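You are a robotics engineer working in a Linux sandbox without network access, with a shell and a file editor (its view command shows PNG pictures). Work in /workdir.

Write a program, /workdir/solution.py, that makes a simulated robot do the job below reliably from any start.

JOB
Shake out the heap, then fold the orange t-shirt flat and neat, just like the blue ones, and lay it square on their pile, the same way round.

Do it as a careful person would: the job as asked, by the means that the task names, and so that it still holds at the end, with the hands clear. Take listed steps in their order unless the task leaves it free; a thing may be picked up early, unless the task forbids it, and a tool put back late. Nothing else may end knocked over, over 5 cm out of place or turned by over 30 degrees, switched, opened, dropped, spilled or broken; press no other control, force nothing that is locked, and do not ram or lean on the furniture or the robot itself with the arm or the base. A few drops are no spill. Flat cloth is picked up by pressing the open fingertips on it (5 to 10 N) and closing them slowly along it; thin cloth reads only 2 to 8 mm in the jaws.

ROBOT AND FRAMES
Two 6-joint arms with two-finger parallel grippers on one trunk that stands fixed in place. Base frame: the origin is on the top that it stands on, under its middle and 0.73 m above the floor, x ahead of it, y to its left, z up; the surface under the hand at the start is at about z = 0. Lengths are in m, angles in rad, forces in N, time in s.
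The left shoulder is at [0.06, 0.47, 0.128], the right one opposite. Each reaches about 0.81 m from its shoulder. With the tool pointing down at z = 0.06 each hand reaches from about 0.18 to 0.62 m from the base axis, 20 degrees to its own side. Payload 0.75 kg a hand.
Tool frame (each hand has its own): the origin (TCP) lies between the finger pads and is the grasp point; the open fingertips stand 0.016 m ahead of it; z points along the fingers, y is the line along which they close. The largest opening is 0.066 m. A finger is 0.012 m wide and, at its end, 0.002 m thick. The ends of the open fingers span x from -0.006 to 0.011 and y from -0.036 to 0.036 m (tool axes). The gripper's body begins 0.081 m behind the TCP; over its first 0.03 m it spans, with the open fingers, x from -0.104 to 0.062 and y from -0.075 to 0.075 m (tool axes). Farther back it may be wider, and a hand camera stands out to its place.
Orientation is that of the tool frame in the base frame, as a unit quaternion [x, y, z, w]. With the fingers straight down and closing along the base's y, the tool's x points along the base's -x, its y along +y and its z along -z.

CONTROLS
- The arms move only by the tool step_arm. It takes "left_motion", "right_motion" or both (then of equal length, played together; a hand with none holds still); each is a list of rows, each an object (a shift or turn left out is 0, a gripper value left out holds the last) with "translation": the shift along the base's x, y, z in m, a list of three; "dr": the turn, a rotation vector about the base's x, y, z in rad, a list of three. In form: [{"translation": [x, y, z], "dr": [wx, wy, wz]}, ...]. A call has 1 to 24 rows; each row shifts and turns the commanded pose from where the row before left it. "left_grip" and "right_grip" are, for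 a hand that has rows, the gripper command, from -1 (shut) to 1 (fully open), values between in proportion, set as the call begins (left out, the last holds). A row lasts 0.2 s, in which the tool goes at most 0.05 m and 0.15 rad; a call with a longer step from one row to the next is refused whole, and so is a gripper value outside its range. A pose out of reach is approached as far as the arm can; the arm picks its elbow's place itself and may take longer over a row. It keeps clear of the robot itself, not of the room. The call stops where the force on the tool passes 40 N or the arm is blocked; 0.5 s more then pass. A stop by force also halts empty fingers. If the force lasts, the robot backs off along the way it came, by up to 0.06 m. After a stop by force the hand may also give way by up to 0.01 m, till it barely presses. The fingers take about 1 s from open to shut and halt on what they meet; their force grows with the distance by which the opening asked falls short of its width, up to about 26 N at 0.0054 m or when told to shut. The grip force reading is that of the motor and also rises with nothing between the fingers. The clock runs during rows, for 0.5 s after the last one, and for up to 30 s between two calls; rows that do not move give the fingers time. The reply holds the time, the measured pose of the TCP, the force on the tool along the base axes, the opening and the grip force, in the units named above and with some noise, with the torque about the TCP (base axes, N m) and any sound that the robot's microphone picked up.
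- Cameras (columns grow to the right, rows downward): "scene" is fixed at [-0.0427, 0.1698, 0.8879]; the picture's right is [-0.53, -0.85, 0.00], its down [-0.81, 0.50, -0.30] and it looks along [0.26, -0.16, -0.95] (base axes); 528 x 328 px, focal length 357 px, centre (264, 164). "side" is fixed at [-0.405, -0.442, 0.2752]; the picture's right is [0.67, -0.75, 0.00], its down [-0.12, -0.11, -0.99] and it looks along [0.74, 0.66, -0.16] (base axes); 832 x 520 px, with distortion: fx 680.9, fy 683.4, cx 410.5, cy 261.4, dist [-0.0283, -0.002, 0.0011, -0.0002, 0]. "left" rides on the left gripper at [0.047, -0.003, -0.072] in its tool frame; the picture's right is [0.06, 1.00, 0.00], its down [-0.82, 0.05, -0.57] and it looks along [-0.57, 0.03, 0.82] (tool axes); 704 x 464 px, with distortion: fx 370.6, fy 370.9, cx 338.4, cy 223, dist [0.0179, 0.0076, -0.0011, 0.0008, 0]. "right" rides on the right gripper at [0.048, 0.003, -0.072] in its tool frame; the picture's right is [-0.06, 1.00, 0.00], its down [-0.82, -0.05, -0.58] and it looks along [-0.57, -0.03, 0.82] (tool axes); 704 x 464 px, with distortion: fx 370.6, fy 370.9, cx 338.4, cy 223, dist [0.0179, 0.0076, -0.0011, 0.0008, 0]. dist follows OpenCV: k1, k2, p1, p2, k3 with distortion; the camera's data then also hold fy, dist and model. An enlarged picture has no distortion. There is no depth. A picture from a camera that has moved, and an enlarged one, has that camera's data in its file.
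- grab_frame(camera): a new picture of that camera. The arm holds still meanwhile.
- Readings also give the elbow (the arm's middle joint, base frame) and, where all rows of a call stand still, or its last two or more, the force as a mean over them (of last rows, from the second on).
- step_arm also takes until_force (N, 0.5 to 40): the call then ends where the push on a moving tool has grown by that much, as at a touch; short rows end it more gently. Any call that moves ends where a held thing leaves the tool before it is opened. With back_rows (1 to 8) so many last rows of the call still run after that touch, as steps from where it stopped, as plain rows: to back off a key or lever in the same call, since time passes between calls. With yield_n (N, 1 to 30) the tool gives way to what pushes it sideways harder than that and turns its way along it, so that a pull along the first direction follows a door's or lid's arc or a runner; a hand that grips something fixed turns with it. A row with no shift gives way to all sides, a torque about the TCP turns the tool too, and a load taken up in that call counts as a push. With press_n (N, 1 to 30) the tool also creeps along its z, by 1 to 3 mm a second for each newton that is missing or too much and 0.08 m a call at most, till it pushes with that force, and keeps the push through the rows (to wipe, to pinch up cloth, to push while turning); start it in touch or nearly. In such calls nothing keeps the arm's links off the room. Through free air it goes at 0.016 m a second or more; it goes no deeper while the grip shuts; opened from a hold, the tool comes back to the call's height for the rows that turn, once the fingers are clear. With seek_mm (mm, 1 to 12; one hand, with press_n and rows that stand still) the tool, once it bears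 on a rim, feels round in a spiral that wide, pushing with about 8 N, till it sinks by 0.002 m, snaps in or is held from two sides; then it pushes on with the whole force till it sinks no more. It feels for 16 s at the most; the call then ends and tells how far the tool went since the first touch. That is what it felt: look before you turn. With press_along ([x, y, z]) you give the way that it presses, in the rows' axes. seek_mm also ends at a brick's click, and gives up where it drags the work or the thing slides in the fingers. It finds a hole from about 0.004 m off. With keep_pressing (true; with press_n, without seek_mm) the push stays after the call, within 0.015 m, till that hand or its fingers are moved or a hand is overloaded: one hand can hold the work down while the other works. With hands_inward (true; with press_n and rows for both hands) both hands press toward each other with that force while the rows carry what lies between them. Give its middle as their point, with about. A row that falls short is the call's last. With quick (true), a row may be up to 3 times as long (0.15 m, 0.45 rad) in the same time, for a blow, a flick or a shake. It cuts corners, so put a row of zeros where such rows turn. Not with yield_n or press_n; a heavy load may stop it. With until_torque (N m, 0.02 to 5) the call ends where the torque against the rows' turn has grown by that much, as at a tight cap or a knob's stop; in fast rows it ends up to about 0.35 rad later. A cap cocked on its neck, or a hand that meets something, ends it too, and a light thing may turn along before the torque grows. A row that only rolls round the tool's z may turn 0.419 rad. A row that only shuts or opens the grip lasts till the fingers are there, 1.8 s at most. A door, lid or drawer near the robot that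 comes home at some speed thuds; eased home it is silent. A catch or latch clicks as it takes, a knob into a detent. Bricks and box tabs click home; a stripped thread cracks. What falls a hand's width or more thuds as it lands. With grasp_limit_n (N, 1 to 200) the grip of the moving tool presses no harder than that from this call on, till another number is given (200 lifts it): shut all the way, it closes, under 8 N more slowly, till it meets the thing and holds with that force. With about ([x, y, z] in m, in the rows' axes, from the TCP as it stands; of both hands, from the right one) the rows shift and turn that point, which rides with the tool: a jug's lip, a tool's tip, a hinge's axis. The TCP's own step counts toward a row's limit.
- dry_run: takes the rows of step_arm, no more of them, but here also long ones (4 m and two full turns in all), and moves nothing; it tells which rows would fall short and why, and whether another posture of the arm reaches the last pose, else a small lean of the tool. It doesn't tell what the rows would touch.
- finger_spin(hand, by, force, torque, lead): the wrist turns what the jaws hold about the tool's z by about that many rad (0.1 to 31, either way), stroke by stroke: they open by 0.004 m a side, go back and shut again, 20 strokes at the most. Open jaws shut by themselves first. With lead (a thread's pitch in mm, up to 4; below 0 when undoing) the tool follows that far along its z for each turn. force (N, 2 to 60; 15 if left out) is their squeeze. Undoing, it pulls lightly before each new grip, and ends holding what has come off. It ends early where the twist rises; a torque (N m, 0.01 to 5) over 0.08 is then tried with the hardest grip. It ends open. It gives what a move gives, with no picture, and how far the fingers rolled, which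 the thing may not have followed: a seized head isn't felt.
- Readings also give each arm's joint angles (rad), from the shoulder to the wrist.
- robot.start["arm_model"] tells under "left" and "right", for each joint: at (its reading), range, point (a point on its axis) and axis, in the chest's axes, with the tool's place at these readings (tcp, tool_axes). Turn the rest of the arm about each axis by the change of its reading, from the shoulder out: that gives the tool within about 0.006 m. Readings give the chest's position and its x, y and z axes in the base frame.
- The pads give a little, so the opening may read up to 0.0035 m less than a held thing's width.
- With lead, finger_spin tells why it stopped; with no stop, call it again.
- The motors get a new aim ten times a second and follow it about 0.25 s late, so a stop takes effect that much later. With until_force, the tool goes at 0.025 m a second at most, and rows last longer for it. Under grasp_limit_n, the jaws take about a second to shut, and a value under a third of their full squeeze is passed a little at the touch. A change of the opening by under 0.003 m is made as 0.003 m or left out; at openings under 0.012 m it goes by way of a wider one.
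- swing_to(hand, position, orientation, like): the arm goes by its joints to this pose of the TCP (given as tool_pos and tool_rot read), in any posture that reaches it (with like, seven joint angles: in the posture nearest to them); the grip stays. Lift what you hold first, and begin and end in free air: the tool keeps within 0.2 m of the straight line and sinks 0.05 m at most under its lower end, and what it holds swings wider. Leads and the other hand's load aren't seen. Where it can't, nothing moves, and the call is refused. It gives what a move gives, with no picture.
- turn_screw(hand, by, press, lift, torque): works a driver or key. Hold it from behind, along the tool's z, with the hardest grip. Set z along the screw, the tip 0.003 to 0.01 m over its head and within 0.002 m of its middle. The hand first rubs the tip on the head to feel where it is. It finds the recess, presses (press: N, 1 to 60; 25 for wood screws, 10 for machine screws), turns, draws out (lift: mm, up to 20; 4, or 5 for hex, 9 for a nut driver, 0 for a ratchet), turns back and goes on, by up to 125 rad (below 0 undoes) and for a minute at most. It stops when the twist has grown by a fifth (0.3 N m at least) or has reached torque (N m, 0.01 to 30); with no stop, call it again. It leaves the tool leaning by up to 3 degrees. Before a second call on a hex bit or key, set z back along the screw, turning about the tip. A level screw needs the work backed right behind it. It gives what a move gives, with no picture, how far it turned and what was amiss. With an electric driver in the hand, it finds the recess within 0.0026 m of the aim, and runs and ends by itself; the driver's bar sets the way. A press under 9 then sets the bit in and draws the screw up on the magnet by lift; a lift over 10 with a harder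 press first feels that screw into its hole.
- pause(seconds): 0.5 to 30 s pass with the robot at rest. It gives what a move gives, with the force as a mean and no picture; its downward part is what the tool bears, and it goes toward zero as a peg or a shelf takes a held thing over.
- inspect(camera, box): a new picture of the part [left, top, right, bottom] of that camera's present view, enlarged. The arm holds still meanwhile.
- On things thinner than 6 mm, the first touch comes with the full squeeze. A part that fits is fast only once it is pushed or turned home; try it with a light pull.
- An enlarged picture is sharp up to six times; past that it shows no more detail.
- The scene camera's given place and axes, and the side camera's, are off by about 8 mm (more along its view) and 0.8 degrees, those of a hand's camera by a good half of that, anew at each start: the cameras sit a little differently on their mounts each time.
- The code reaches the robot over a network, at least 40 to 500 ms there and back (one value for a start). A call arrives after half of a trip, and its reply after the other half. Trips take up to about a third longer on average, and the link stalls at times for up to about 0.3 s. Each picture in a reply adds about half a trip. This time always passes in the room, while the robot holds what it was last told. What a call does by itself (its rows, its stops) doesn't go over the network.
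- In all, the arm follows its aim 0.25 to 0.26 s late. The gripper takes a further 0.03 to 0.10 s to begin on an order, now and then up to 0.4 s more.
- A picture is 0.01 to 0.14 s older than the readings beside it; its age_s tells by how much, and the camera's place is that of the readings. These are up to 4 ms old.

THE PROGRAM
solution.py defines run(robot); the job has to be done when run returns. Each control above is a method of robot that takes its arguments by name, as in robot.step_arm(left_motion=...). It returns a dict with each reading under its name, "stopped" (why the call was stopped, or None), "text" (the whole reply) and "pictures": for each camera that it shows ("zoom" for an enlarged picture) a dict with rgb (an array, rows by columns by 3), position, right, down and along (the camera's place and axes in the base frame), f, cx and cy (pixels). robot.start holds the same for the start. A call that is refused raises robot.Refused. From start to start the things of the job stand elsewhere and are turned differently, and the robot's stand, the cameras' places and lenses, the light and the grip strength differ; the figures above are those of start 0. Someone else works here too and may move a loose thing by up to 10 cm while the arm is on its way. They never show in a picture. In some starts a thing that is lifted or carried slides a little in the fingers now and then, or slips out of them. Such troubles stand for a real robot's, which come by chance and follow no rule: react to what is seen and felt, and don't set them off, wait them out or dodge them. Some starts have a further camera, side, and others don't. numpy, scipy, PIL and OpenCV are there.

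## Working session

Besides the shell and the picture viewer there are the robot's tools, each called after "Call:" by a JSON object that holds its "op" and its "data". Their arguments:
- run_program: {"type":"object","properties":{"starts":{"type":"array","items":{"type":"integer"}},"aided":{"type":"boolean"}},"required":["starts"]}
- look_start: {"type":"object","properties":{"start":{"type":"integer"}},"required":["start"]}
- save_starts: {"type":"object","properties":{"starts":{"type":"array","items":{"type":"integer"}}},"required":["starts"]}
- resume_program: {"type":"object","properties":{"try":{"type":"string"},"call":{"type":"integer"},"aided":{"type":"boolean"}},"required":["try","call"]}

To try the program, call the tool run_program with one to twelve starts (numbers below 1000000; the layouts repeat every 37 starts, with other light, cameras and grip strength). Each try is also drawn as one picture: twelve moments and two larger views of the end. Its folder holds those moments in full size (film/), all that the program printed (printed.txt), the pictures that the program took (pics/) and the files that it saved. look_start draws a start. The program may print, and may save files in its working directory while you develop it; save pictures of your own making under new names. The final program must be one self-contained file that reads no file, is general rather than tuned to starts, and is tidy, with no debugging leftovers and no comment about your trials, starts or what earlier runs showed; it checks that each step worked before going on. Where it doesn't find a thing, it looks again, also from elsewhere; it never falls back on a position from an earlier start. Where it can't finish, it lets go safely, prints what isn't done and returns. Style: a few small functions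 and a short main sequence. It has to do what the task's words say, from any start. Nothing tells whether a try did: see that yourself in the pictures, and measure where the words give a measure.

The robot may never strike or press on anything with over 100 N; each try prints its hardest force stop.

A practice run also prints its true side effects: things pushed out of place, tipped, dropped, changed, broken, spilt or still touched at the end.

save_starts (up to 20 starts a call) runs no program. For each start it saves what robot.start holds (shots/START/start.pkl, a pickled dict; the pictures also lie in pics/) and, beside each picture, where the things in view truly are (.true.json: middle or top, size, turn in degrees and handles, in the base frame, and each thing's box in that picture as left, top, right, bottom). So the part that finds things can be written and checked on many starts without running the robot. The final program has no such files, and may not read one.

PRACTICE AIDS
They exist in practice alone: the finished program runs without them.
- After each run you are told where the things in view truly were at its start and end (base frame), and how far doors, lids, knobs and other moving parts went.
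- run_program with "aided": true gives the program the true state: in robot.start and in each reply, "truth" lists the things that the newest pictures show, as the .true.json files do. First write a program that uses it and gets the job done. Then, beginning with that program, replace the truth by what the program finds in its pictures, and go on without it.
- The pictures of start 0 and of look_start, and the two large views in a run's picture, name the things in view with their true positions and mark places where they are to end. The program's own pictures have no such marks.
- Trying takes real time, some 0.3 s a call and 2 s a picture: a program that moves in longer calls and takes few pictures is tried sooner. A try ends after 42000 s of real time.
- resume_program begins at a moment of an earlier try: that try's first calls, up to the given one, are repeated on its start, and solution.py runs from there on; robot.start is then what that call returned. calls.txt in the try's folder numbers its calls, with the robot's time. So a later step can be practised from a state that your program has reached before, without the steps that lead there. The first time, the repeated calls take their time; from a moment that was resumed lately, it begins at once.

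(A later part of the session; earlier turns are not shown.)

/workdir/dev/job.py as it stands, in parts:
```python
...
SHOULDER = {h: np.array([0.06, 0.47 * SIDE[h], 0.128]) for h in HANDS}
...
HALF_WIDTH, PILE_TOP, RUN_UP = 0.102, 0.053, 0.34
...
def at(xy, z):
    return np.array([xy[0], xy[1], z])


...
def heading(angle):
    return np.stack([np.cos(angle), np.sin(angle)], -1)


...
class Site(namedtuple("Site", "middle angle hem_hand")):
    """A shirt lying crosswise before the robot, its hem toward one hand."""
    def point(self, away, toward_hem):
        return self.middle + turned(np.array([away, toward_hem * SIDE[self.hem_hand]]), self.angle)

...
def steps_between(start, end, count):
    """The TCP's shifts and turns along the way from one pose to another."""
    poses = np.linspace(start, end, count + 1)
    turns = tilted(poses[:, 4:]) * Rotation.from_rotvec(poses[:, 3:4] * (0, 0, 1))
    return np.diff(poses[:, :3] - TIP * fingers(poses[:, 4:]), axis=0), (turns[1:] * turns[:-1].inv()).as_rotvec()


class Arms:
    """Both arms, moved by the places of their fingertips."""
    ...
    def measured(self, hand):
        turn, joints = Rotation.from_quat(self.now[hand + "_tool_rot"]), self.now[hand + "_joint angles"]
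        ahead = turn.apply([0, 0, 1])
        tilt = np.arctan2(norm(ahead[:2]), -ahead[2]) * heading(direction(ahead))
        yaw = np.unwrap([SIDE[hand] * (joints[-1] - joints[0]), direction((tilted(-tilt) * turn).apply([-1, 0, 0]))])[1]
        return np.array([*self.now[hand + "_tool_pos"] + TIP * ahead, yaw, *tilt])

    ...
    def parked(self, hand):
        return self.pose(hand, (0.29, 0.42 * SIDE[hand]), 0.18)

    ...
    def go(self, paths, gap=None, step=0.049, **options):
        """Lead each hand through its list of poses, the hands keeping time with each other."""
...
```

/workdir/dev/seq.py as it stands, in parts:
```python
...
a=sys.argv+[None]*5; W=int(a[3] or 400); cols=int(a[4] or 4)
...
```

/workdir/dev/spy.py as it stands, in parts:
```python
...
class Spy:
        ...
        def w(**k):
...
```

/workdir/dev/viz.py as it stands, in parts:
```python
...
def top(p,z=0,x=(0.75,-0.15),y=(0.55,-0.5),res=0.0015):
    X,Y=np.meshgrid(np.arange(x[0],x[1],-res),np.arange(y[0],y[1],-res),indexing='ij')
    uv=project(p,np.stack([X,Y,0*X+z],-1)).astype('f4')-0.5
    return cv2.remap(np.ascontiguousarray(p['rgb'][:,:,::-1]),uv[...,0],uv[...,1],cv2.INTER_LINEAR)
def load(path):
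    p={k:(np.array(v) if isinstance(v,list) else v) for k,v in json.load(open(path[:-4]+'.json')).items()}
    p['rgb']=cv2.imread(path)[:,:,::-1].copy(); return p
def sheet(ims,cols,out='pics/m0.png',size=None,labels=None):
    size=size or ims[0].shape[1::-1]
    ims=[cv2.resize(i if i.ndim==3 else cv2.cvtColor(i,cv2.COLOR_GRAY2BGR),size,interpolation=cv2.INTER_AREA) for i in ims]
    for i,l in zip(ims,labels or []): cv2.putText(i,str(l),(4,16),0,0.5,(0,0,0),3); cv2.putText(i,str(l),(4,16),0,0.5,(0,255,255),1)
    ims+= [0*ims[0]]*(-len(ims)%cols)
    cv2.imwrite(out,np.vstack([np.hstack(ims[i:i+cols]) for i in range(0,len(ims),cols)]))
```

```bash
cd /workdir && sed -n 355,408p dev/job.py; ls runs/018_start0 runs/018_start0/pics runs/018_start0/film; cat dev/lg; cat dev/seq.py; cat dev/viz.py; cat dev/fake.py; cat dev/ed.py
```

```text
    def withdrawn(self, hand, by):
        return moved(self.aim[hand], -by * fingers(self.aim[hand][4:]))

    def parked(self, hand):
        return self.pose(hand, (0.29, 0.42 * SIDE[hand]), 0.18)

    def call(self, rows, ends, gap, **options):
        grips = {} if gap is None else {h + "_grip": 2 * gap / FULL_GAP - 1 for h in rows}
        self.now = self.robot.step_arm(**{h + "_motion": r for h, r in rows.items()}, **grips, **options)
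        for h, end in ends.items():
            pose = self.measured(h)
            sag = 0.01 if rows[h][-1]["translation"][2] < -0.01 else 0.05  # friction holds a rising arm low
            lag = np.clip(end - pose, (-0.01, -0.01, -0.01, -0.1, -0.1, -0.1), (0.01, 0.01, sag, 0.1, 0.1, 0.1))
            if "press_n" in options:
                lag[2] = -0.006
            self.aim[h] = pose if self.now["stopped"] else pose + lag
        require(not self.now["stopped"], self.now["stopped"])
        require(all(norm((ends[h] - self.aim[h])[:2]) < 0.03 for h in ends), "an arm fell short of its aim")

    def go(self, paths, gap=None, step=0.049, **options):
        """Lead each hand through its list of poses, the hands keeping time with each other."""
        rows, poses = {h: [] for h in paths}, {h: [self.aim[h]] for h in paths}
        for i in range(max(map(len, paths.values()))):
            legs = {h: (poses[h][-1], path[min(i, len(path) - 1)]) for h, path in paths.items()}
            longest = 8 * norm([steps_between(*leg, 8) for leg in legs.values()], axis=3).max((0, 2))
            count = 1 + int(max(longest / (step, max(0.145, 3 * step))))
            for h, leg in legs.items():
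                rows[h] += [{"translation": d.tolist(), "dr": w.tolist()} for d, w in zip(*steps_between(*leg, count))]
                poses[h] += list(np.linspace(*leg, count + 1)[1:])
        if step > 0.05:
            options["quick"] = True
        for i in range(0, max(map(len, rows.values())), 24):
            self.call({h: rows[h][i:i + 24] for h in paths}, {h: poses[h][:i + 25][-1] for h in paths}, gap, **options)

    def carry(self, paths, **options):
        self.go(paths, **options)
        require(all(map(self.holds, paths)), "the cloth slipped from the fingers")

    def let_go(self, hands=HANDS, gap=0.035):
        paths = {h: [self.withdrawn(h, by) for by in (0.001, 0.002, 0.03)] for h in hands}
        for h, path in paths.items():
            x, y, z, yaw, *tilt = self.withdrawn(h, 0.05)
            path += [self.pose(h, (x, y) - self.offset[h], z + 0.06, yaw, tilt), self.parked(h)]
        self.go(paths, gap, 0.09)

    def sight(self, hand, xy, cloth, radius=0.09):
        """Match the hand camera's view of the cloth near xy with the map, and so correct that hand's offset."""
        pic = self.robot.grab_frame(camera=hand)["pictures"][hand]
        above_fingers = int(project(pic, self.measured(hand)[:3])[1] - 0.11 * pic["f"])
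        found = orange(top_view(pic))
        known = (found | grown(top_view(pic, rows=above_fingers).any(2), -0.003)) & (norm(GRID - xy - self.offset[hand], axis=2) < radius)
        require(found[known].sum() > 30, "the cloth is not where it was seen")
        steps = np.arange(-0.04, 0.041, CELL)
        shifts = np.stack(np.meshgrid(steps, steps), -1).reshape(-1, 2)
runs/018_start0:
calls.txt
film
film.png
log.txt
pics
printed.txt
solution.py

runs/018_start0/film:
00_139s.png
01_148s.png
02_161s.png
03_161s.png
04_167s.png
05_176s.png
06_177s.png
07_183s.png
08_188s.png
09_188s.png
10_192s.png
11_193s.png

runs/018_start0/pics:
095_scene.json
095_scene.png
097_left.json
097_left.png
098_right.json
098_right.png
101_side.json
101_side.png
103_scene.json
103_scene.png
105_side.json
105_side.png
106_scene.json
106_scene.png
108_side.json
108_side.png
109_scene.json
109_scene.png
111_side.json
111_side.png
112_scene.json
112_scene.png
grep -v -e TRUTH -e ^site -e grab_frame -e ^side /workdir/runs/$1/log.txt | sed -E 's/ (left|right)(_grip)?=[-0-9.]+//g; s/step_arm//; s/quick=True//; s/ w=[0-9]+//; s/np.float64//g; s/(\.[0-9]{3})[0-9]{2,}/\1/g; s/, /,/g' | cut -c1-${2:-260}
"""seq.py RUN cams [width cols first last]: pictures in order; scene as map, side cropped"""
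import sys; sys.path.insert(0,'/workdir/dev')
from viz import *
a=sys.argv+[None]*5; W=int(a[3] or 400); cols=int(a[4] or 4)
ims=[];L=[]
for r in sorted(sum([glob.glob('/workdir/runs/'+g) for g in a[1].split(',')],[])):
  for f in sorted(f for c in a[2].split(',') for f in glob.glob(f'{r}/pics/*_{c}.png'))[int(a[5] or 0):(int(a[6]) if a[6] else None)]:
    if 'scene' in f: im=top(load(f),z=0.03,x=(0.72,0.0),y=(0.5,-0.46))
    elif 'side' in f: im=cv2.imread(f)[130:430,260:660]
    else: im=cv2.imread(f)
    ims.append(im);L.append(r.split('start')[1]+':'+os.path.basename(f)[:3])
sheet(ims,cols,'/workdir/pics/m0.png',size=(W,W*3//4),labels=L)
import numpy as np, cv2, pickle, json, glob, os
np.set_printoptions(precision=4,suppress=True,linewidth=160)
def project(p,P):
    d=np.asarray(P,float)-p['position']; z=np.maximum(d@p['along'],1e-3); x=d@p['right']/z; y=d@p['down']/z
    if 'dist' in p:
        k1,k2,p1,p2,k3=p['dist']; r=np.minimum(x*x+y*y,4); k=1+r*(k1+r*(k2+r*k3))
        x,y=x*k+2*p1*x*y+p2*(r+2*x*x),y*k+p1*(r+2*y*y)+2*p2*x*y
    return np.stack([p['cx']+p['f']*x,p['cy']+p.get('fy',p['f'])*y],-1)
def top(p,z=0,x=(0.75,-0.15),y=(0.55,-0.5),res=0.0015):
    X,Y=np.meshgrid(np.arange(x[0],x[1],-res),np.arange(y[0],y[1],-res),indexing='ij')
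    uv=project(p,np.stack([X,Y,0*X+z],-1)).astype('f4')-0.5
    return cv2.remap(np.ascontiguousarray(p['rgb'][:,:,::-1]),uv[...,0],uv[...,1],cv2.INTER_LINEAR)
def load(path):
    p={k:(np.array(v) if isinstance(v,list) else v) for k,v in json.load(open(path[:-4]+'.json')).items()}
    p['rgb']=cv2.imread(path)[:,:,::-1].copy(); return p
def sheet(ims,cols,out='pics/m0.png',size=None,labels=None):
    size=size or ims[0].shape[1::-1]
    ims=[cv2.resize(i if i.ndim==3 else cv2.cvtColor(i,cv2.COLOR_GRAY2BGR),size,interpolation=cv2.INTER_AREA) for i in ims]
    for i,l in zip(ims,labels or []): cv2.putText(i,str(l),(4,16),0,0.5,(0,0,0),3); cv2.putText(i,str(l),(4,16),0,0.5,(0,255,255),1)
    ims+= [0*ims[0]]*(-len(ims)%cols)
    cv2.imwrite(out,np.vstack([np.hstack(ims[i:i+cols]) for i in range(0,len(ims),cols)]))
"""Kinematic stand-in with a scripted cloth, only to catch coding errors before a slow run."""
import pickle, json, sys, os, numpy as np, cv2, time
sys.path.insert(0,'/workdir/dev')
from scipy.spatial.transform import Rotation as R
import job, viz
from job import *
def ik(h,p,r):
    w=np.array(p)-r.apply([0,0,0.2])-SHOULDER[h]; b=np.arctan2(w[1],w[0]); d=norm(w)
    f=np.arctan2(np.hypot(*w[:2]),w[2])+np.arccos(min(1,d/0.606)); z=(R.from_euler('ZY',[b,f]).inv()*r).apply([0,0,1])
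    return d,np.arccos(z[2]),np.arctan2(z[1],z[0]),np.hypot(*w[:2])
class Fake:
    class Refused(Exception): pass
    def __init__(s,n):
        s.start=pickle.load(open(f'/workdir/shots/{n}/start.pkl','rb')); s.s=dict(s.start); s.s['text']=''; s.warn=[]; s.trace={h:[] for h in HANDS}
        v=top_view(viz.load(f'/workdir/runs/007_start{n}/pics/002_scene.png')); s.cloth=largest(orange(v)&(GRID[...,0]>-0.03))
        s.bg=cv2.inpaint(v,grown(s.cloth,0.03).astype('u1'),5,cv2.INPAINT_NS); s.bg[~grown(v.any(2),-0.004)]=110; s.v=v
    def step_arm(s,**k):
        s.s=dict(s.s); m=3 if k.get('quick') else 1; ns=set()
        for h in HANDS:
            rows=k.get(h+'_motion')
            if rows is None: assert h+'_grip' not in k; continue
            assert 1<=len(rows)<=24; ns.add(len(rows)); json.dumps(k)
            for r in rows:
                d,w=np.array(r.get('translation',[0,0,0])),np.array(r.get('dr',[0,0,0.]))
                assert norm(d)<=0.05*m and norm(w)<=0.15*m,(d,w)
                p=s.s[h+'_tool_pos']=(s.s[h+'_tool_pos']+d).round(5).tolist(); rot=R.from_rotvec(w)*R.from_quat(s.s[h+'_tool_rot']); s.s[h+'_tool_rot']=rot.as_quat().tolist()
                dd,pitch,roll,rad=ik(h,p,rot); s.trace[h].append(p); s.roll(h,p,rot)
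                if not(0.15<dd<0.602 and pitch<2.15 and (abs(roll)<1.7 and pitch>0.15 or abs(np.sin(roll))*pitch<0.03) and rad>0.04): s.warn.append((s.s['time_s'],h[0],np.round([dd,pitch,roll,rad],2).tolist(),np.round(p,2).tolist()))
            if h+'_grip' in k:
                assert -1<=k[h+'_grip']<=1; s.s[h+'_finger_gap']=max(0.003,(k[h+'_grip']+1)*0.033); s.s[h+'_gripper_force']=26 if k[h+'_grip']==-1 else 0
        assert len(ns)==1; s.s['time_s']=round(s.s['time_s']+0.75+0.2*ns.pop(),1); return s.s
    def roll(s,h,p,r):
        w=np.array(p)-r.apply([0,0,0.2])-SHOULDER[h]; b=np.arctan2(w[1],w[0])
        f=np.arctan2(np.hypot(*w[:2]),w[2])+np.arccos(min(1,norm(w)/0.606)); a,pitch,c=(R.from_euler('ZY',[b,f]).inv()*r).as_euler('ZYZ')
        if pitch<0.1 or abs(a)>2.5: c+=a
        q=np.unwrap([s.s[h+'_joint angles'][6],-SIDE[h]*c])[1]; s.s[h+'_joint angles']=[-SIDE[h]*b,0,0,0,0,0,q]
        if abs(q)>2.97: s.warn.append((s.s['time_s'],h[0],'ROLL',round(q,2)))
    def grab_frame(s,camera):
        p=dict(s.start['pictures'][camera])
        if camera in HANDS:
            r=R.from_quat(s.s[camera+'_tool_rot'])*R.from_quat(s.start[camera+'_tool_rot']).inv()
            p['position']=s.s[camera+'_tool_pos']+r.apply(p['position']-s.start[camera+'_tool_pos'])
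            for a in('right','down','along'): p[a]=r.apply(p[a])
        H,W=p['rgb'].shape[:2]; u,v=np.meshgrid(np.arange(W)+.5,np.arange(H)+.5)
        d=((u-p['cx'])/p['f'])[...,None]*p['right']+((v-p['cy'])/p['f'])[...,None]*p['down']+p['along']
        P=(p['position']+d*((0.005-p['position'][2])/np.minimum(d[...,2:],-1e-3)))[...,:2]-((0.012,-0.008) if camera in HANDS else 0)
        t=s.bg.copy(); t[s.cloth]=(200,100,50); c=((GRID[0,0]-P)/CELL).astype('f4')
        p['rgb']=cv2.remap(t,c[...,1],c[...,0],cv2.INTER_LINEAR,borderMode=cv2.BORDER_REPLICATE); return {'pictures':{camera:p}}
def after(name,fn):
    f=getattr(job,name)
    def w(*a,**k): r=f(*a,**k); fn(*a,**k); return r
    setattr(job,name,w)
def flat(site,rho): 
    th=site.angle+(0 if site.hem_hand=='left' else np.pi); return fit_depth(np.array([*site.middle,th,np.pi if site.hem_hand=='left' else 0,rho]),GRID)>0
def trailed(arms,h,middle,length): arms.robot.cloth=norm((GRID-(middle,-0.08))/(0.07,0.43*length),axis=2)<1
def laid(arms,ends,far,angle):
    fr=sys._getframe(2)
    if fr.f_code.co_name=='lay_sideways': arms.robot.cloth=flat(fr.f_locals['site'],0.3); return
    H,S=np.array([0.158,0.218]),np.array([-0.25,-0.12]); hh=HANDS[arms.robot.variant]; a,b=arms.tip(hh)[:2],arms.tip(OTHER[hh])[:2]
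    if hh=='right': H,S=H*(-1,1),S*(-1,1)
    th=direction(b-a)-direction(S-H); n=heading(direction(S-H)+np.pi/2); n*=np.sign(n[1])
    arms.robot.cloth=fit_depth(np.array([*(a-turned(H,th)),th,direction(n),n@H]),GRID)>0; arms.robot.D=arms.robot.cloth
def folded(arms,site,sign,w=0): arms.robot.cloth=flat(site,0.1)&((GRID-site.middle)@heading(site.angle)<(0.1 if sign>0 else 1)); arms.robot.site=site
after('trail',trailed); after('shake_and_lay',laid); after('fold_side',folded)
if __name__=='__main__':
    ims=[];L=[]
    for i,n in enumerate(sys.argv[1:]):
        log=[]; job.note=lambda *a:log.append(' '.join(map(str,a)))
        f=Fake(int(n.rstrip('lr'))); f.site=Site(np.zeros(2),0,'left'); f.variant=int(n[-1]=='r'); t=time.time(); job.main(f)
        print(n,'t',f.s['time_s'],'cpu',round(time.time()-t),[l for l in log if l.startswith(('SETBACK','site '+HANDS[f.variant]))],len(f.warn),list({w[0]:w for w in f.warn}.values())[:4])
        open('/tmp/fake.log','w').write('\n'.join(log))
        o=f.v[:,:,::-1].copy()
        for m,c in((f.D,(255,0,255)),(flat(f.site,0.3),(0,255,0))): o[m&~ndimage.binary_erosion(m,iterations=2)]=c
        for h,c in zip(HANDS,((255,255,0),(0,255,255))): cv2.polylines(o,[cells(np.array(f.trace[h])[:,:2])[:,::-1].copy()],False,c,1)
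        ims.append(o[110:500]);L.append(n)
    viz.sheet(ims,4,'/workdir/pics/m0.png',size=(385,273),labels=L)
class Ed:
    def __init__(s,p='/workdir/dev/job.py'): s.p=p; s.s=open(p).read()
    def sub(s,a,b):
        assert a in s.s,a
        s.s=s.s.replace(a,b)
    def between(s,a,b,new):
        i=s.s.index(a); j=s.s.index(b,i+1) if b else len(s.s); s.s=s.s[:i]+new+s.s[j:]
    def __enter__(s): return s
    def __exit__(s,t,*a):
        if t is None: open(s.p,'w').write(s.s)
```

```bash
cd /workdir && sed -n '/^def lay_on_pile/,/^def look/p' dev/job_v1_foldhang.py; python3 -c "
import json
d=json.load(open('dev/piles.json'))
for k,v in d.items(): print(k,v)
"
```

```text
def lay_on_pile(arms, table, site, pile):
    """Lift the shirt by its folded end, which turns its front up, and draw it onto the pile."""
    def across(s):
        return s.angle + np.pi * (s.hem_hand == "right")
    yaws = {"left": -1.2, "right": 0.0}
    site, half = take_corners(arms, table, site, OTHER[site.hem_hand], lambda s, h: across(s) + yaws[h])
    middle, span = (arms.tip("left") + arms.tip("right"))[:2] / 2, norm(arms.tip("left") - arms.tip("right"))
    ends = {h: pile.point(SIDE[h] * span / 2, 0.11) for h in HANDS}

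    def hanging(h, slant, above):
        way = heading(pile.angle - np.pi / 2 + slant)
        drop = (ends[h] - pile.point(-0.107, -0.122)) @ way
        return at(ends[h] - drop * way, PILE_TOP + drop + above)
    slant = next((s for s in np.arange(0, 0.45, 0.02) if norm(hanging("right", s, 0.01) - SHOULDER["right"]) < 0.795), 0.45)
    note("slant", slant, "span", span)
    up = {h: [arms.pose(h, arms.tip(h)[:2] + (0.06, 0), 0.3, across(site) + yaws[h])] for h in HANDS}
    for t in np.linspace(0, 1, 5)[1:]:
        angle = across(site) + t * (pile.angle + slant - across(site))
        centre = (1 - t) * (middle + (0.06, 0)) + t * np.mean([hanging(h, slant, 0)[:2] for h in HANDS], 0)
        for h in HANDS:
            up[h].append(arms.pose(h, centre + SIDE[h] * span / 2 * heading(angle) - 0.02 * heading(pile.angle), 0.335, angle + yaws[h]))
    arms.carry(up)
    look(arms)
    for way in (lambda h: [hanging(h, slant, 0.02), hanging(h, slant, -0.005)], lambda h: [at(ends[h], PILE_TOP + 0.02)]):
        arms.carry({h: [arms.pose(h, p[:2], p[2], pile.angle + yaws[h]) for p in way(h)] for h in HANDS}, step=0.03)
        look(arms)
    arms.let_go()


def look(arms): pass
0 [0.492, 0.158, 1.0821041362364843]
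1 [0.481, 0.167, 0.8203047484373349]
2 [0.554, 0.258, 0.4886921905584123]
3 [0.555, 0.255, 0.7853981633974483]
4 [0.507, 0.178, 0.9075712110370514]
5 [0.555, 0.254, 0.5934119456780721]
6 [0.557, 0.228, 0.7504915783575618]
7 [0.554, 0.253, 0.8552113334772214]
8 [0.56, 0.239, 0.8028514559173916]
9 [0.425, 0.111, 0.9773843811168246]
10 [0.573, 0.246, 0.3839724354387525]
11 [0.563, 0.24, 0.6632251157578453]
12 [0.503, 0.169, 0.6457718232379019]
13 [0.561, 0.257, 0.8552113334772214]
14 [0.558, 0.243, 0.7504915783575618]
15 [0.564, 0.241, 0.9773843811168246]
16 [0.546, 0.241, 0.9250245035569946]
17 [0.498, 0.175, 0.9250245035569946]
18 [0.552, 0.254, 0.8203047484373349]
19 [0.506, 0.177, 1.0471975511965976]
20 [0.57, 0.239, 0.6108652381980153]
21 [0.565, 0.249, 0.5235987755982988]
22 [0.549, 0.246, 0.767944870877505]
23 [0.572, 0.238, 0.9424777960769379]
24 [0.488, 0.189, 0.6981317007977318]
25 [0.504, 0.178, 0.8377580409572782]
26 [0.554, 0.233, 1.0471975511965976]
27 [0.554, 0.235, 0.8203047484373349]
28 [0.559, 0.243, 0.7330382858376184]
29 [0.567, 0.234, 0.7504915783575618]
30 [0.499, 0.174, 0.5759586531581288]
31 [0.422, 0.11, 0.7155849933176751]
32 [0.561, 0.242, 0.6981317007977318]
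33 [0.555, 0.254, 0.9075712110370514]
34 [0.575, 0.244, 0.6806784082777885]
35 [0.57, 0.242, 0.8726646259971648]
36 [0.572, 0.249, 0.8203047484373349]
```

View /workdir/runs/018_start0/film.png

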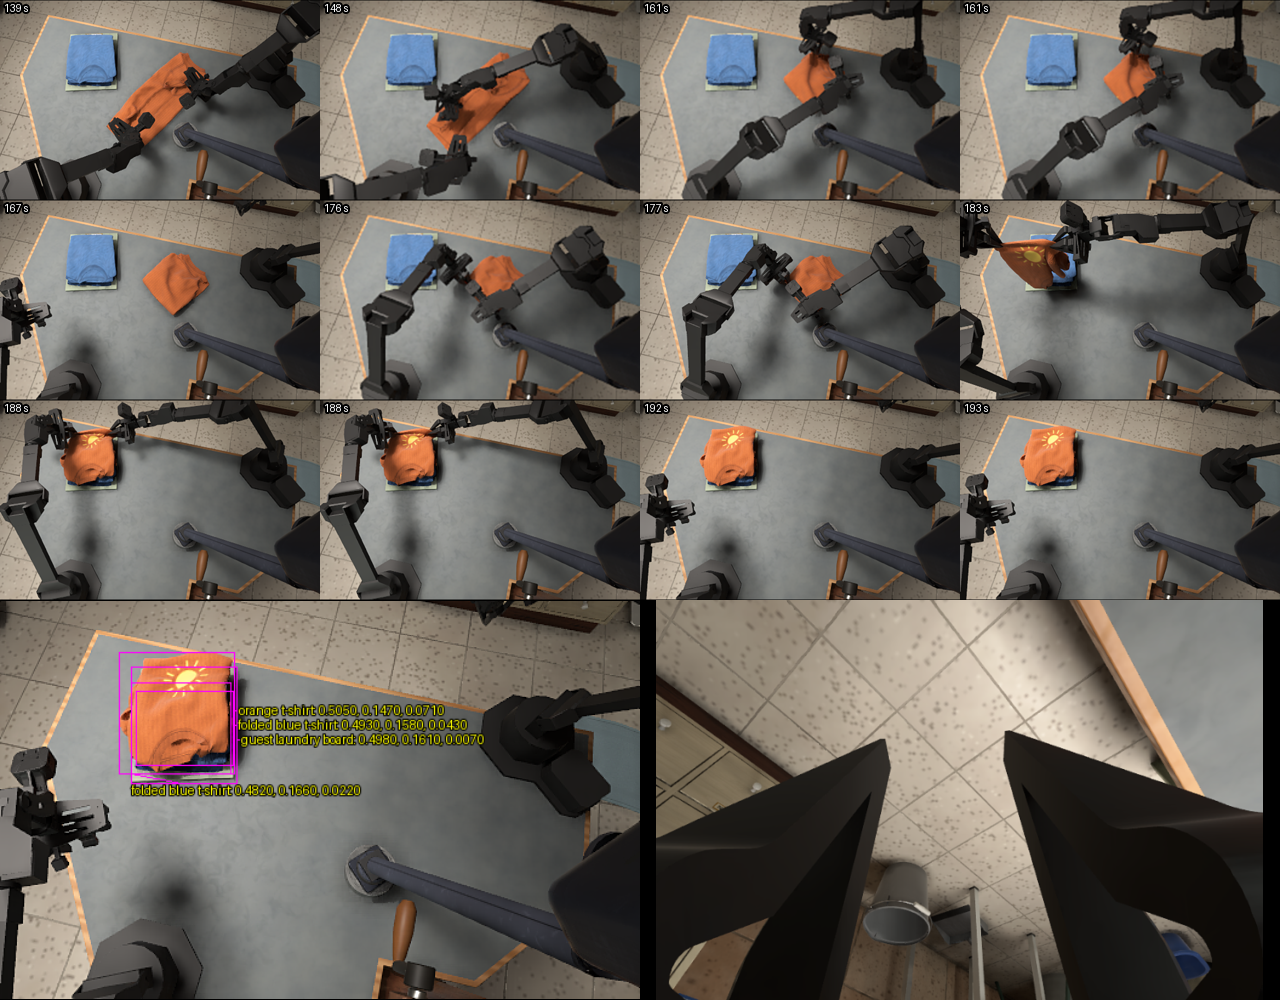

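View /workdir/runs/008_start6/film.png

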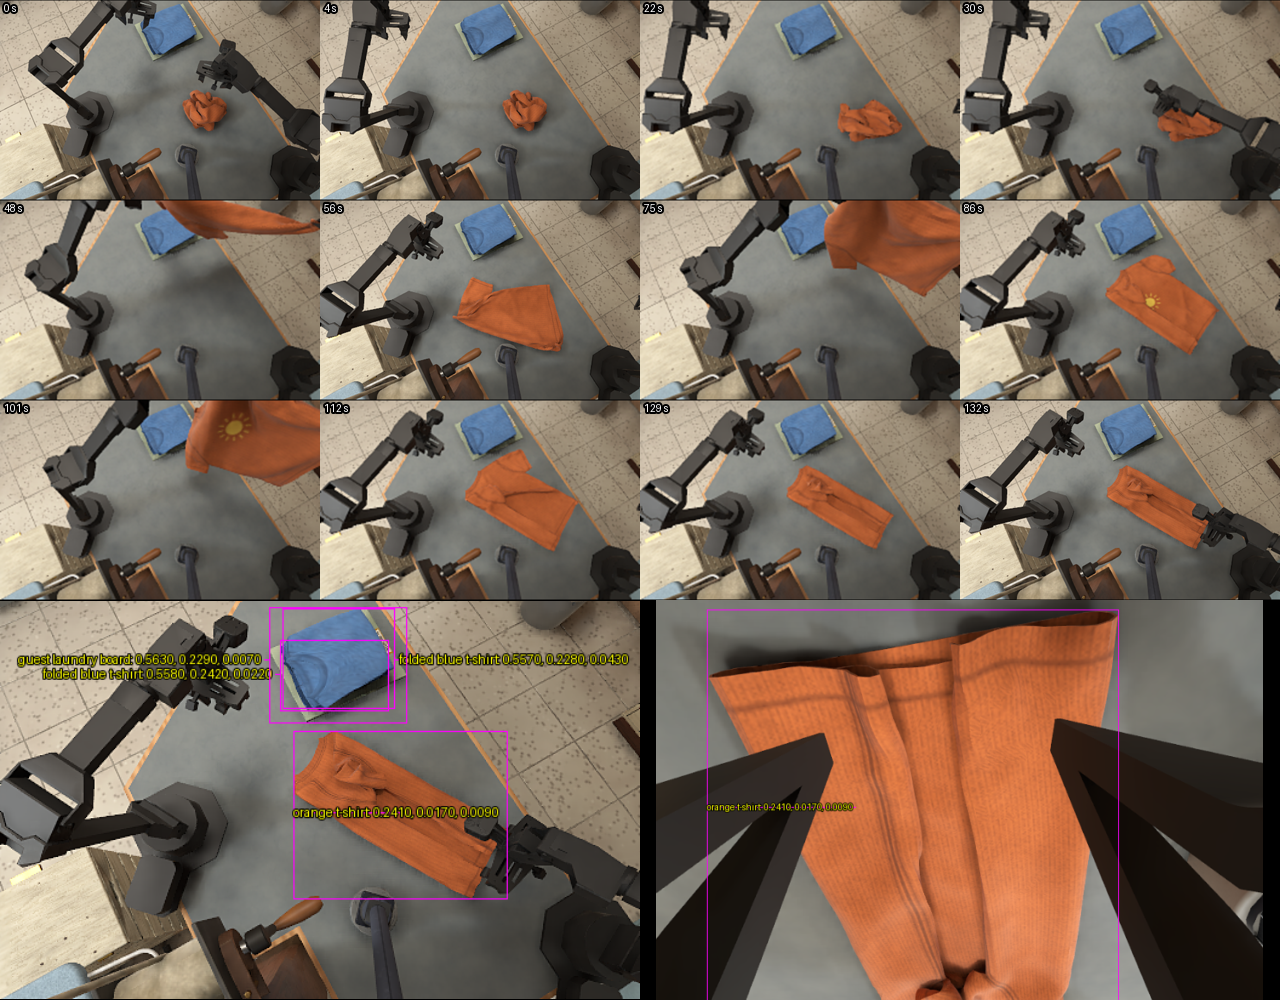

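```bash
cd /workdir && ls runs/016_start0/pics runs/017_start0/pics runs/012_start0/pics | grep -v json | tr '\n' ' '; dev/lg 016_start0 | head -30; rm -f pics/m0.png; python3 - <<'E'
import sys; sys.path.insert(0,'dev')
from viz import *
ims=[];L=[]
for r in ('016','017','012','018'):
    fs=sorted(glob.glob(f'runs/{r}_start0/pics/*_scene.png'))
    for f in (fs[:3] if r in('016',) else fs[:1] if r=='017' else [fs[0],fs[-1]]):
        last=f==fs[-1]
        ims.append(top(load(f),z=0.07 if last else 0.01,x=(0.72,0.3) if last else (0.5,0),y=(0.39,-0.03) if last else (0.27,-0.27),res=0.001)); L.append(r+':'+os.path.basename(f)[:3])
sheet(ims,4,size=(400,400),labels=L)
E
```

```text
runs/012_start0/pics: 065_scene.png 067_left.png 068_right.png 076_scene.png 078_right.png 079_left.png 084_side.png 085_scene.png 087_side.png 088_scene.png 090_side.png 091_scene.png 093_side.png 094_scene.png  runs/016_start0/pics: 053_scene.png 055_left.png 056_right.png 062_scene.png 064_left.png 065_right.png 071_scene.png 073_left.png 074_right.png 081_scene.png 083_left.png 084_right.png  runs/017_start0/pics: 083_scene.png 085_left.png 086_right.png 093_scene.png 095_left.png 096_right.png 100_side.png 101_scene.png 104_side.png 105_scene.png 107_side.png 108_scene.png 110_side.png 111_scene.png flap left [-0.097  0.225  0.102  0.044]
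flap right [-0.213 -0.105  0.102 -0.017]
1  t=88.7 L[0.0668,0.2001,0.0315] F[-0.2,-1.2,4.1] q=-0.7 g=0.0022 R[0.213,-0.1114,0.0274] F[-7.2,-10.9,1.6] q=-1.0 g=0.0028
2   t=92.2 L[0.2551,0.4051,0.1888] F[2.4,-0.5,-4.5] q=-0.0 g=0.0353 R[0.2718,-0.4307,0.1905] F[8.7,0.9,4.2] q=-0.0 g=0.035
fit [0.185,0.005,0.228,3.128,0.098] 0.4 area 0.136
4   t=96.1 L[0.2598,0.2359,0.0943] F[1.8,0.5,3.9] q=-0.2 g=0.0353 R[0.4368,-0.0797,0.09] F[1.7,1.5,4.3] q=-1.3 g=0.035
sight left [0.29  0.246] [-0.022 -0.02 ] 0.056
sight right [ 0.456 -0.062] [-0.018 -0.012] 0.081
7  press_n=5 keep_pressing=True t=99.4 L[0.2665,0.2267,0.0192] F[0.0,1.1,13.4] q=-0.2 g=0.0353 R[0.4368,-0.0763,0.0185] F[5.5,3.9,16.3] q=-1.3 g=0.035
8  t=106.2 L[0.2657,0.227,0.0188] F[1.7,-2.4,4.5] q=-0.2 g=0.0043 R[0.4363,-0.0764,0.0187] F[-2.7,-4.4,7.5] q=-1.3 g=0.0077
9   t=109.3 L[0.267,0.3967,0.1941] F[7.5,-3.1,0.8] q=-0.0 g=0.0353 R[0.2728,-0.4308,0.1953] F[8.3,1.7,2.3] q=-0.0 g=0.0347
fit [0.192,0.009,0.236,3.129,0.101] 0.25 area 0.137
11   t=113.1 L[0.2679,0.2343,0.0982] F[0.4,0.2,4.0] q=-0.2 g=0.0353 R[0.4399,-0.0737,0.09] F[-13.0,-15.3,-2.8] q=-1.3 g=0.0347
sight left [0.292 0.254] [-0.022 -0.02 ] 0.057
sight right [ 0.464 -0.056] [-0.016 -0.014] 0.08
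14  press_n=5 keep_pressing=True t=116.4 L[0.2679,0.2337,0.0198] F[0.8,-0.9,5.5] q=-0.2 g=0.0353 R[0.4441,-0.0712,0.0187] F[9.7,10.0,16.6] q=-1.3 g=0.0344
15  t=123.2 L[0.267,0.2331,0.0186] F[-2.9,1.4,6.7] q=-0.2 g=0.0047 R[0.4441,-0.0712,0.0187] F[4.0,4.3,10.8] q=-1.3 g=0.0071
16   t=126.5 L[0.2668,0.3954,0.193] F[6.0,-2.9,-0.5] q=0.0 g=0.0347 R[0.2736,-0.4329,0.1986] F[8.6,1.5,2.6] q=-0.0 g=0.035
fit [0.199,0.014,0.226,3.126,0.104] 0.27 area 0.138
18   t=130.3 L[0.268,0.2411,0.0964] F[1.2,0.3,4.4] q=-0.2 g=0.0347 R[0.4454,-0.0728,0.0921] F[-9.7,-11.3,-0.6] q=-1.3 g=0.035
sight left [0.292 0.26 ] [-0.022 -0.02 ] 0.064
sight right [ 0.468 -0.052] [-0.018 -0.014] 0.08
21  press_n=5 keep_pressing=True t=133.6 L[0.2682,0.2406,0.0196] F[0.0,-0.2,9.3] q=-0.2 g=0.0347 R[0.4464,-0.0691,0.0191] F[0.2,-0.7,8.1] q=-1.3 g=0.0347
22  t=135.9 L[0.2684,0.2403,0.0192] F[-1.0,0.9,5.4] q=-0.2 g=0.0034 R[0.4473,-0.0684,0.0189] F[13.4,12.5,14.1] q=-1.3 g=0.0037
flap left [0.145 0.219 0.101 0.041]
flap right [ 0.244 -0.127  0.101 -0.02 ]
23  t=139.0 L[0.1563,0.2149,0.0329] F[0.7,-1.0,3.3] q=0.7 g=0.0034 R[0.1771,-0.1323,0.0324] F[0.7,2.2,5.1] q=0.4 g=0.0037
24   t=143.6 L[0.2635,0.3994,0.1963] F[-6.4,1.1,-5.0] q=-0.0 g=0.0357 R[0.2661,-0.4368,0.1934] F[-6.6,-1.3,-5.6] q=-0.0 g=0.0347
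box Site(middle=array([0.1983,0.0218]),angle=(0.266),hem_hand='left') 0.195 0.472
26   t=147.3 L[0.0274,0.2022,0.0964] F[0.4,-1.3,3.9] q=2.8 g=0.0406 R[0.1952,0.1811,0.0645] F[-2.6,-15.6,1.2] q=-0.1 g=0.0397
```

View /workdir/pics/m0.png

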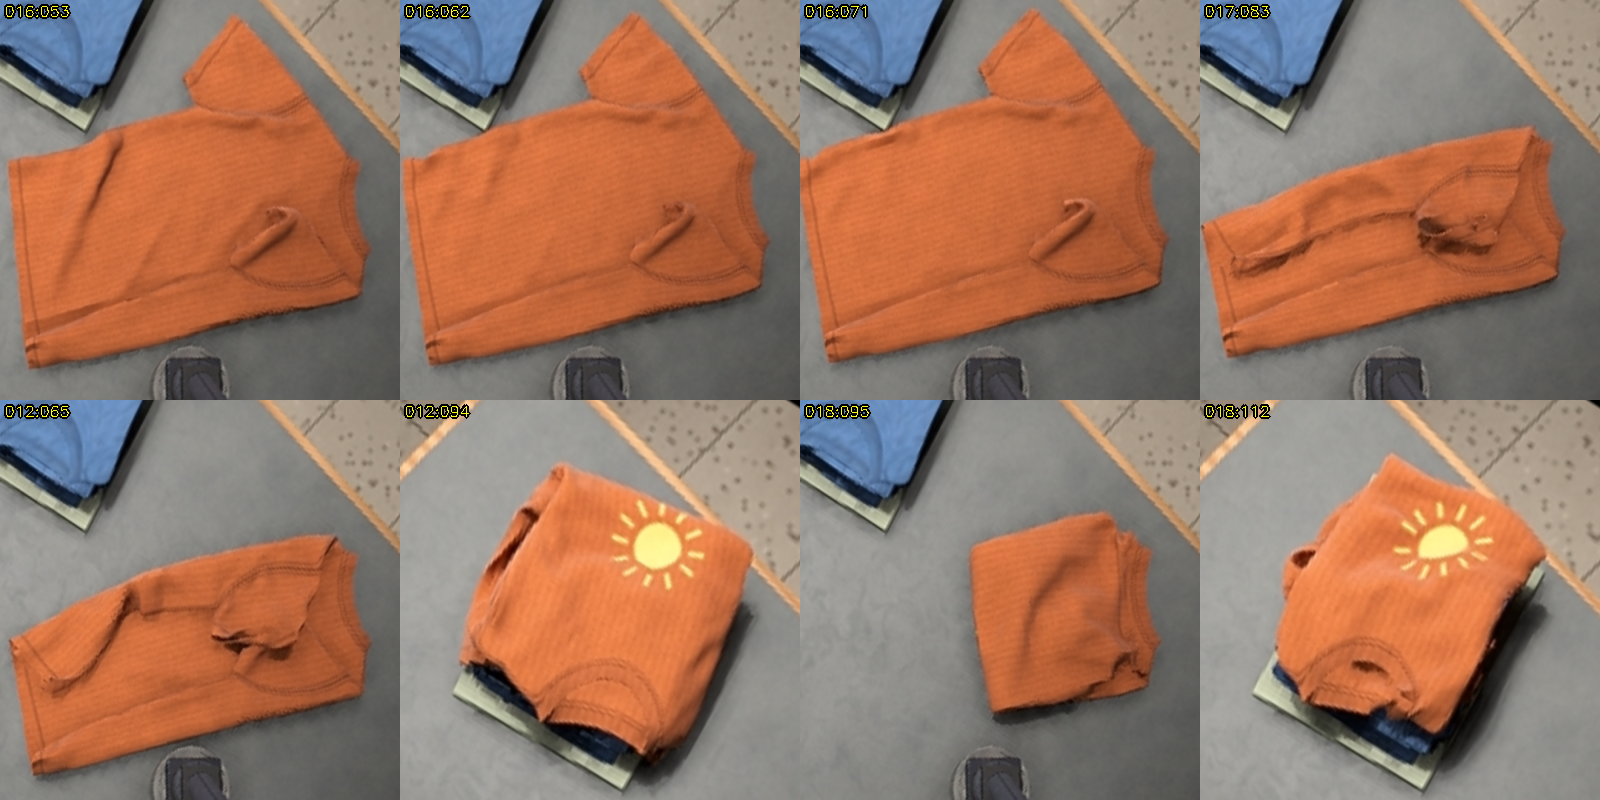

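```bash
cd /workdir && python3 - <<'E'
import pickle,numpy as np
s=pickle.load(open('shots/22/start.pkl','rb'))
m=s['arm_model']['right']
print(m if not isinstance(m,dict) else {k:v for k,v in m.items()})
E
cat > solution.py <<'E'
import sys; sys.path.insert(0,'/workdir/dev')
from job import *
import job
from spy import Spy
def run(robot):
    robot=Spy(robot); arms=Arms(robot); S=SHOULDER['right']
    arms.go({'left':[arms.parked('left')]},step=0.09)
    def P(r,z,yaw,az=1.0):
        rho=np.sqrt(r*r-(z-S[2])**2); el=np.arctan2(z-S[2],rho)
        return np.array([*(S[:2]+rho*heading(az)),z,yaw,*((np.pi/2+el)*heading(az))])
    arms.go({'right':[P(0.76,0.32,1.0)]},step=0.07)
    for z in (0.3,):
      for r in (0.79,0.80,0.808,0.815,0.822,0.83,0.85):
        p=P(r,z,1.0)
        rows=[{"translation":d.tolist(),"dr":w.tolist()} for d,w in zip(*steps_between(arms.aim['right'],p,2))]
        print(r,robot.dry_run(right_motion=rows)['text'][:200])
        try: arms.go({'right':[p]})
        except Setback as e: print('SB',e)
        m=arms.measured('right'); print('   got',round(norm(m[:3]-S),4),m.round(3),arms.now['right_joint angles'],arms.now['right_ft_force'])
E
```

```text
{'at': [1.08367, 0.46513, 0.0, 1.1596, 0.00087, 1.531, 1.08228], 'range': [[-3.05433, 3.05433], [-1.81514, 1.22173], [0.0, 0.0], [0.03491, 3.10669], [-3.05433, 3.05433], [-1.8326, 2.19911], [-3.05433, 3.05433]], 'point': [[0.06, -0.47, -0.048], [0.06, -0.47, 0.0], [0.06, -0.47, 0.0], [0.1479, -0.3041, 0.2415], [0.2414, -0.1276, 0.2307], [0.2881, -0.0393, 0.2253], [0.2873, -0.0406, 0.1206]], 'axis': [[0.0, 0.0, 1.0], [-0.8837, 0.4681, 0.0], [0.0, 0.0, 0.0], [-0.8837, 0.4681, 0.0], [0.4674, 0.8824, -0.0539], [-0.8837, 0.4681, 0.001], [-0.0074, -0.012, -0.9999]], 'slides': [False, False, False, False,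 False, False, False], 'tcp': [0.2867, -0.0417, 0.0256], 'tool_axes': [[-1.0, -0.0006, 0.0067], [-0.0007, 0.9999, -0.012], [-0.0067, -0.012, -0.9999]]}
```

Call:
{"op": "run_program", "data": {"starts": [22], "aided": true}}

```text
start 22: the program ran to its end; ended at 12 s after 16 calls; force stops 0; side effects: none; picture: runs/019_start22/film.png
truly, at the start (base frame, m): orange t-shirt middle [0.224, -0.044, 0.036], its own corners (two of the hem, then the upper outer ends) [[0.306, -0.062, 0.004], [0.225, -0.132, 0.001], [0.169, -0.058, 0.009], [0.21, -0.02, 0.001]], the middle of its top edge [0.177, -0.015, 0.015], 15% lying open; folded blue t-shirt middle [0.549, 0.246, 0.043], turned 44.0 degrees; folded blue t-shirt middle [0.549, 0.259, 0.022], turned 41.0 degrees; guest laundry board middle [0.555, 0.247, 0.007], turned 42.0 degrees
truly, at the end (base frame, m): orange t-shirt middle [0.224, -0.044, 0.036], its own corners (two of the hem, then the upper outer ends) [[0.306, -0.062, 0.004], [0.225, -0.132, 0.001], [0.169, -0.058, 0.009], [0.21, -0.02, 0.001]], the middle of its top edge [0.177, -0.015, 0.015], 15% lying open; folded blue t-shirt middle [0.549, 0.246, 0.043], turned 44.0 degrees; folded blue t-shirt middle [0.549, 0.259, 0.022], turned 41.0 degrees; guest laundry board middle [0.555, 0.247, 0.007], turned 42.0 degrees
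0.79 every row is in reach
   got 0.7893 [0.476 0.179 0.297 1.021 0.935 1.513] [0.993, 0.833, 0.0, 0.85, -0.072, -0.319, 0.07] [-11.2, -17.7, -1.3]
0.8 every row is in reach
   got 0.8007 [0.482 0.189 0.298 1.018 0.933 1.515] [0.993, 0.899, 0.0, 0.719, -0.103, -0.257, 0.105] [-12.8, -20.8, -2.0]
0.808 every row is in reach
   got 0.8096 [0.487 0.197 0.297 1.025 0.923 1.514] [0.993, 0.963, 0.0, 0.595, -0.155, -0.192, 0.155] [-11.2, -22.4, -2.5]
0.815 every row is in reach
   got 0.8172 [0.492 0.203 0.297 1.018 0.928 1.511] [0.991, 1.045, 0.0, 0.436, -0.257, -0.119, 0.262] [-0.9, -21.2, 1.3]
0.822 right hand would fall short: row 2 (row 2: the arm is stretched; short by 0.004 m and 0.0 rad; no clear posture reaches the last pose from here)
   got 0.8199 [0.493 0.204 0.302 1.02  0.934 1.517] [0.991, 1.089, 0.0, 0.339, -0.387, -0.073, 0.389] [1.5, -4.9, 3.6]
0.83 right hand would fall short: row 1, 2 (row 1: the arm is stretched; short by 0.003 m and 0.0 rad; no clear posture reaches the last pose from here)
   got 0.8206 [0.493 0.205 0.302 1.025 0.927 1.518] [0.993, 1.103, 0.0, 0.312, -0.494, -0.061, 0.496] [0.7, -4.2, 4.5]
0.85 right hand would fall short: row 1, 2 (row 1: the arm is stretched; short by 0.01 m and 0.0 rad; no clear posture reaches the last pose from here)
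   got 0.8206 [0.493 0.205 0.301 1.025 0.927 1.518] [0.993, 1.103, 0.0, 0.312, -0.503, -0.061, 0.504] [1.6, -4.6, 4.4]
```

```bash
cd /workdir && cat > /tmp/r.py <<'E'
import sys; sys.path.insert(0,'/workdir/dev')
from job import *
import json
P=json.load(open('dev/piles.json')); S=SHOULDER['right']
rows=[]
for k,(x,y,yaw) in P.items():
    pile=Site(np.array([x,y]),yaw,'right')
    if x<0.53: continue
    out=[]
    for bias in (0,0.008):
        end=pile.point(-0.082-bias,0.105+bias)
        def hang(s):
            way=heading(yaw-np.pi/2+s); drop=max((end-pile.point(-0.104-bias,-0.10+bias))@way,(end-pile.point(-0.058-bias,-0.12+bias))@way)
            return at(end-drop*way,PILE_TOP+drop)
        sl=next((s for s in np.arange(0,0.8,0.01) if norm(hang(s)-S)<0.812),9)
        out+=[norm(at(end,0.08)-S),norm(hang(0)-S),sl]
    rows.append((round(np.degrees(yaw)),k,np.round(out,3).tolist()))
for r in sorted(rows): print(*r)
E
python3 /tmp/r.py; dev/lg 018_start0; rm -f pics/m0.png; python3 dev/seq.py '018*' scene,side 400 4 -8; cp pics/m0.png /tmp/a.png;  python3 dev/seq.py '012*' scene,side 400 4 -8; python3 -c "
import cv2,numpy as np
cv2.imwrite('pics/m0.png',np.vstack([cv2.imread('/tmp/a.png'),cv2.imread('pics/m0.png')]))"
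```

```text
22 10 [0.758, 0.9, 0.4, 0.747, 0.889, 0.36]
28 2 [0.762, 0.888, 0.34, 0.751, 0.877, 0.3]
30 21 [0.764, 0.88, 0.31, 0.754, 0.869, 0.26]
34 5 [0.767, 0.87, 0.26, 0.757, 0.859, 0.22]
35 20 [0.766, 0.86, 0.22, 0.757, 0.85, 0.17]
38 11 [0.767, 0.851, 0.18, 0.757, 0.84, 0.13]
39 34 [0.779, 0.857, 0.2, 0.77, 0.847, 0.16]
40 32 [0.77, 0.847, 0.16, 0.761, 0.836, 0.11]
42 28 [0.773, 0.842, 0.14, 0.764, 0.832, 0.09]
43 14 [0.774, 0.839, 0.12, 0.765, 0.829, 0.08]
43 29 [0.773, 0.835, 0.11, 0.764, 0.825, 0.06]
43 6 [0.762, 0.825, 0.07, 0.753, 0.815, 0.02]
44 22 [0.772, 0.836, 0.11, 0.763, 0.825, 0.07]
45 3 [0.784, 0.844, 0.14, 0.776, 0.834, 0.1]
46 8 [0.777, 0.829, 0.08, 0.769, 0.819, 0.04]
47 18 [0.785, 0.837, 0.11, 0.777, 0.827, 0.07]
47 27 [0.772, 0.821, 0.04, 0.764, 0.811, 0.0]
47 36 [0.795, 0.841, 0.13, 0.786, 0.831, 0.09]
49 13 [0.797, 0.838, 0.12, 0.789, 0.829, 0.08]
49 7 [0.789, 0.832, 0.09, 0.781, 0.822, 0.05]
50 35 [0.794, 0.827, 0.07, 0.786, 0.817, 0.03]
52 33 [0.796, 0.826, 0.07, 0.789, 0.817, 0.03]
53 16 [0.783, 0.809, 0.0, 0.775, 0.799, 0.0]
54 23 [0.8, 0.815, 0.02, 0.793, 0.806, 0.0]
56 15 [0.801, 0.81, 0.0, 0.794, 0.801, 0.0]
60 26 [0.796, 0.789, 0.0, 0.79, 0.781, 0.0]
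box Site(middle=array([ 0.2349,-0.0856]),angle=(0.146),hem_hand='left') 0.223 0.233
2   t=169.9 L[0.2971,0.0411,0.0831] F[1.9,-0.9,3.8] q=0.9 n=0 g=0.0462 R[0.1233,0.0015,0.0917] F[0.8,1.6,4.2] q=1.4 n=0 g=0.0459
sight left [0.292 0.029] [-0.016 -0.022] 0.013
sight right [0.147 0.008] [-0.018 -0.02 ] 0.063
5  press_n=5 t=173.4 L[0.2854,0.0142,0.0282] F[-0.8,2.0,11.7] q=0.8 n=0 g=0.0459 R[0.1248,-0.0128,0.0211] F[-1.3,0.4,15.3] q=1.4 n=0 g=0.0443
6  press_n=5 t=175.9 L[0.2827,0.0135,0.0323] F[-1.0,0.1,7.9] q=0.8 n=26 g=0.0077 R[0.128,-0.0147,0.0226] F[0.6,-4.7,6.5] q=1.4 n=26 g=0.0065
span 0.073
9  t=182.2 L[0.4234,0.275,0.3432] F[1.0,-3.2,-2.7] q=1.6 n=26 g=0.0056 R[0.3395,0.1283,0.3385] F[-4.9,-12.7,-7.7] q=0.2 n=26 g=0.0062
12  t=186.9 L[0.6115,0.1776,0.0929] F[-16.5,5.3,2.9] q=1.3 n=26 g=0.0053 R[0.5382,0.0248,0.0883] F[-11.2,-5.5,7.4] q=-2.1 n=26 g=0.0065
15   t=191.5 L[0.2743,0.4,0.1945] F[8.4,-3.0,2.2] q=0.0 n=0 g=0.0353 R[0.2744,-0.4417,0.2035] F[8.8,2.8,2.7] q=-0.0 n=0 g=0.0353
```

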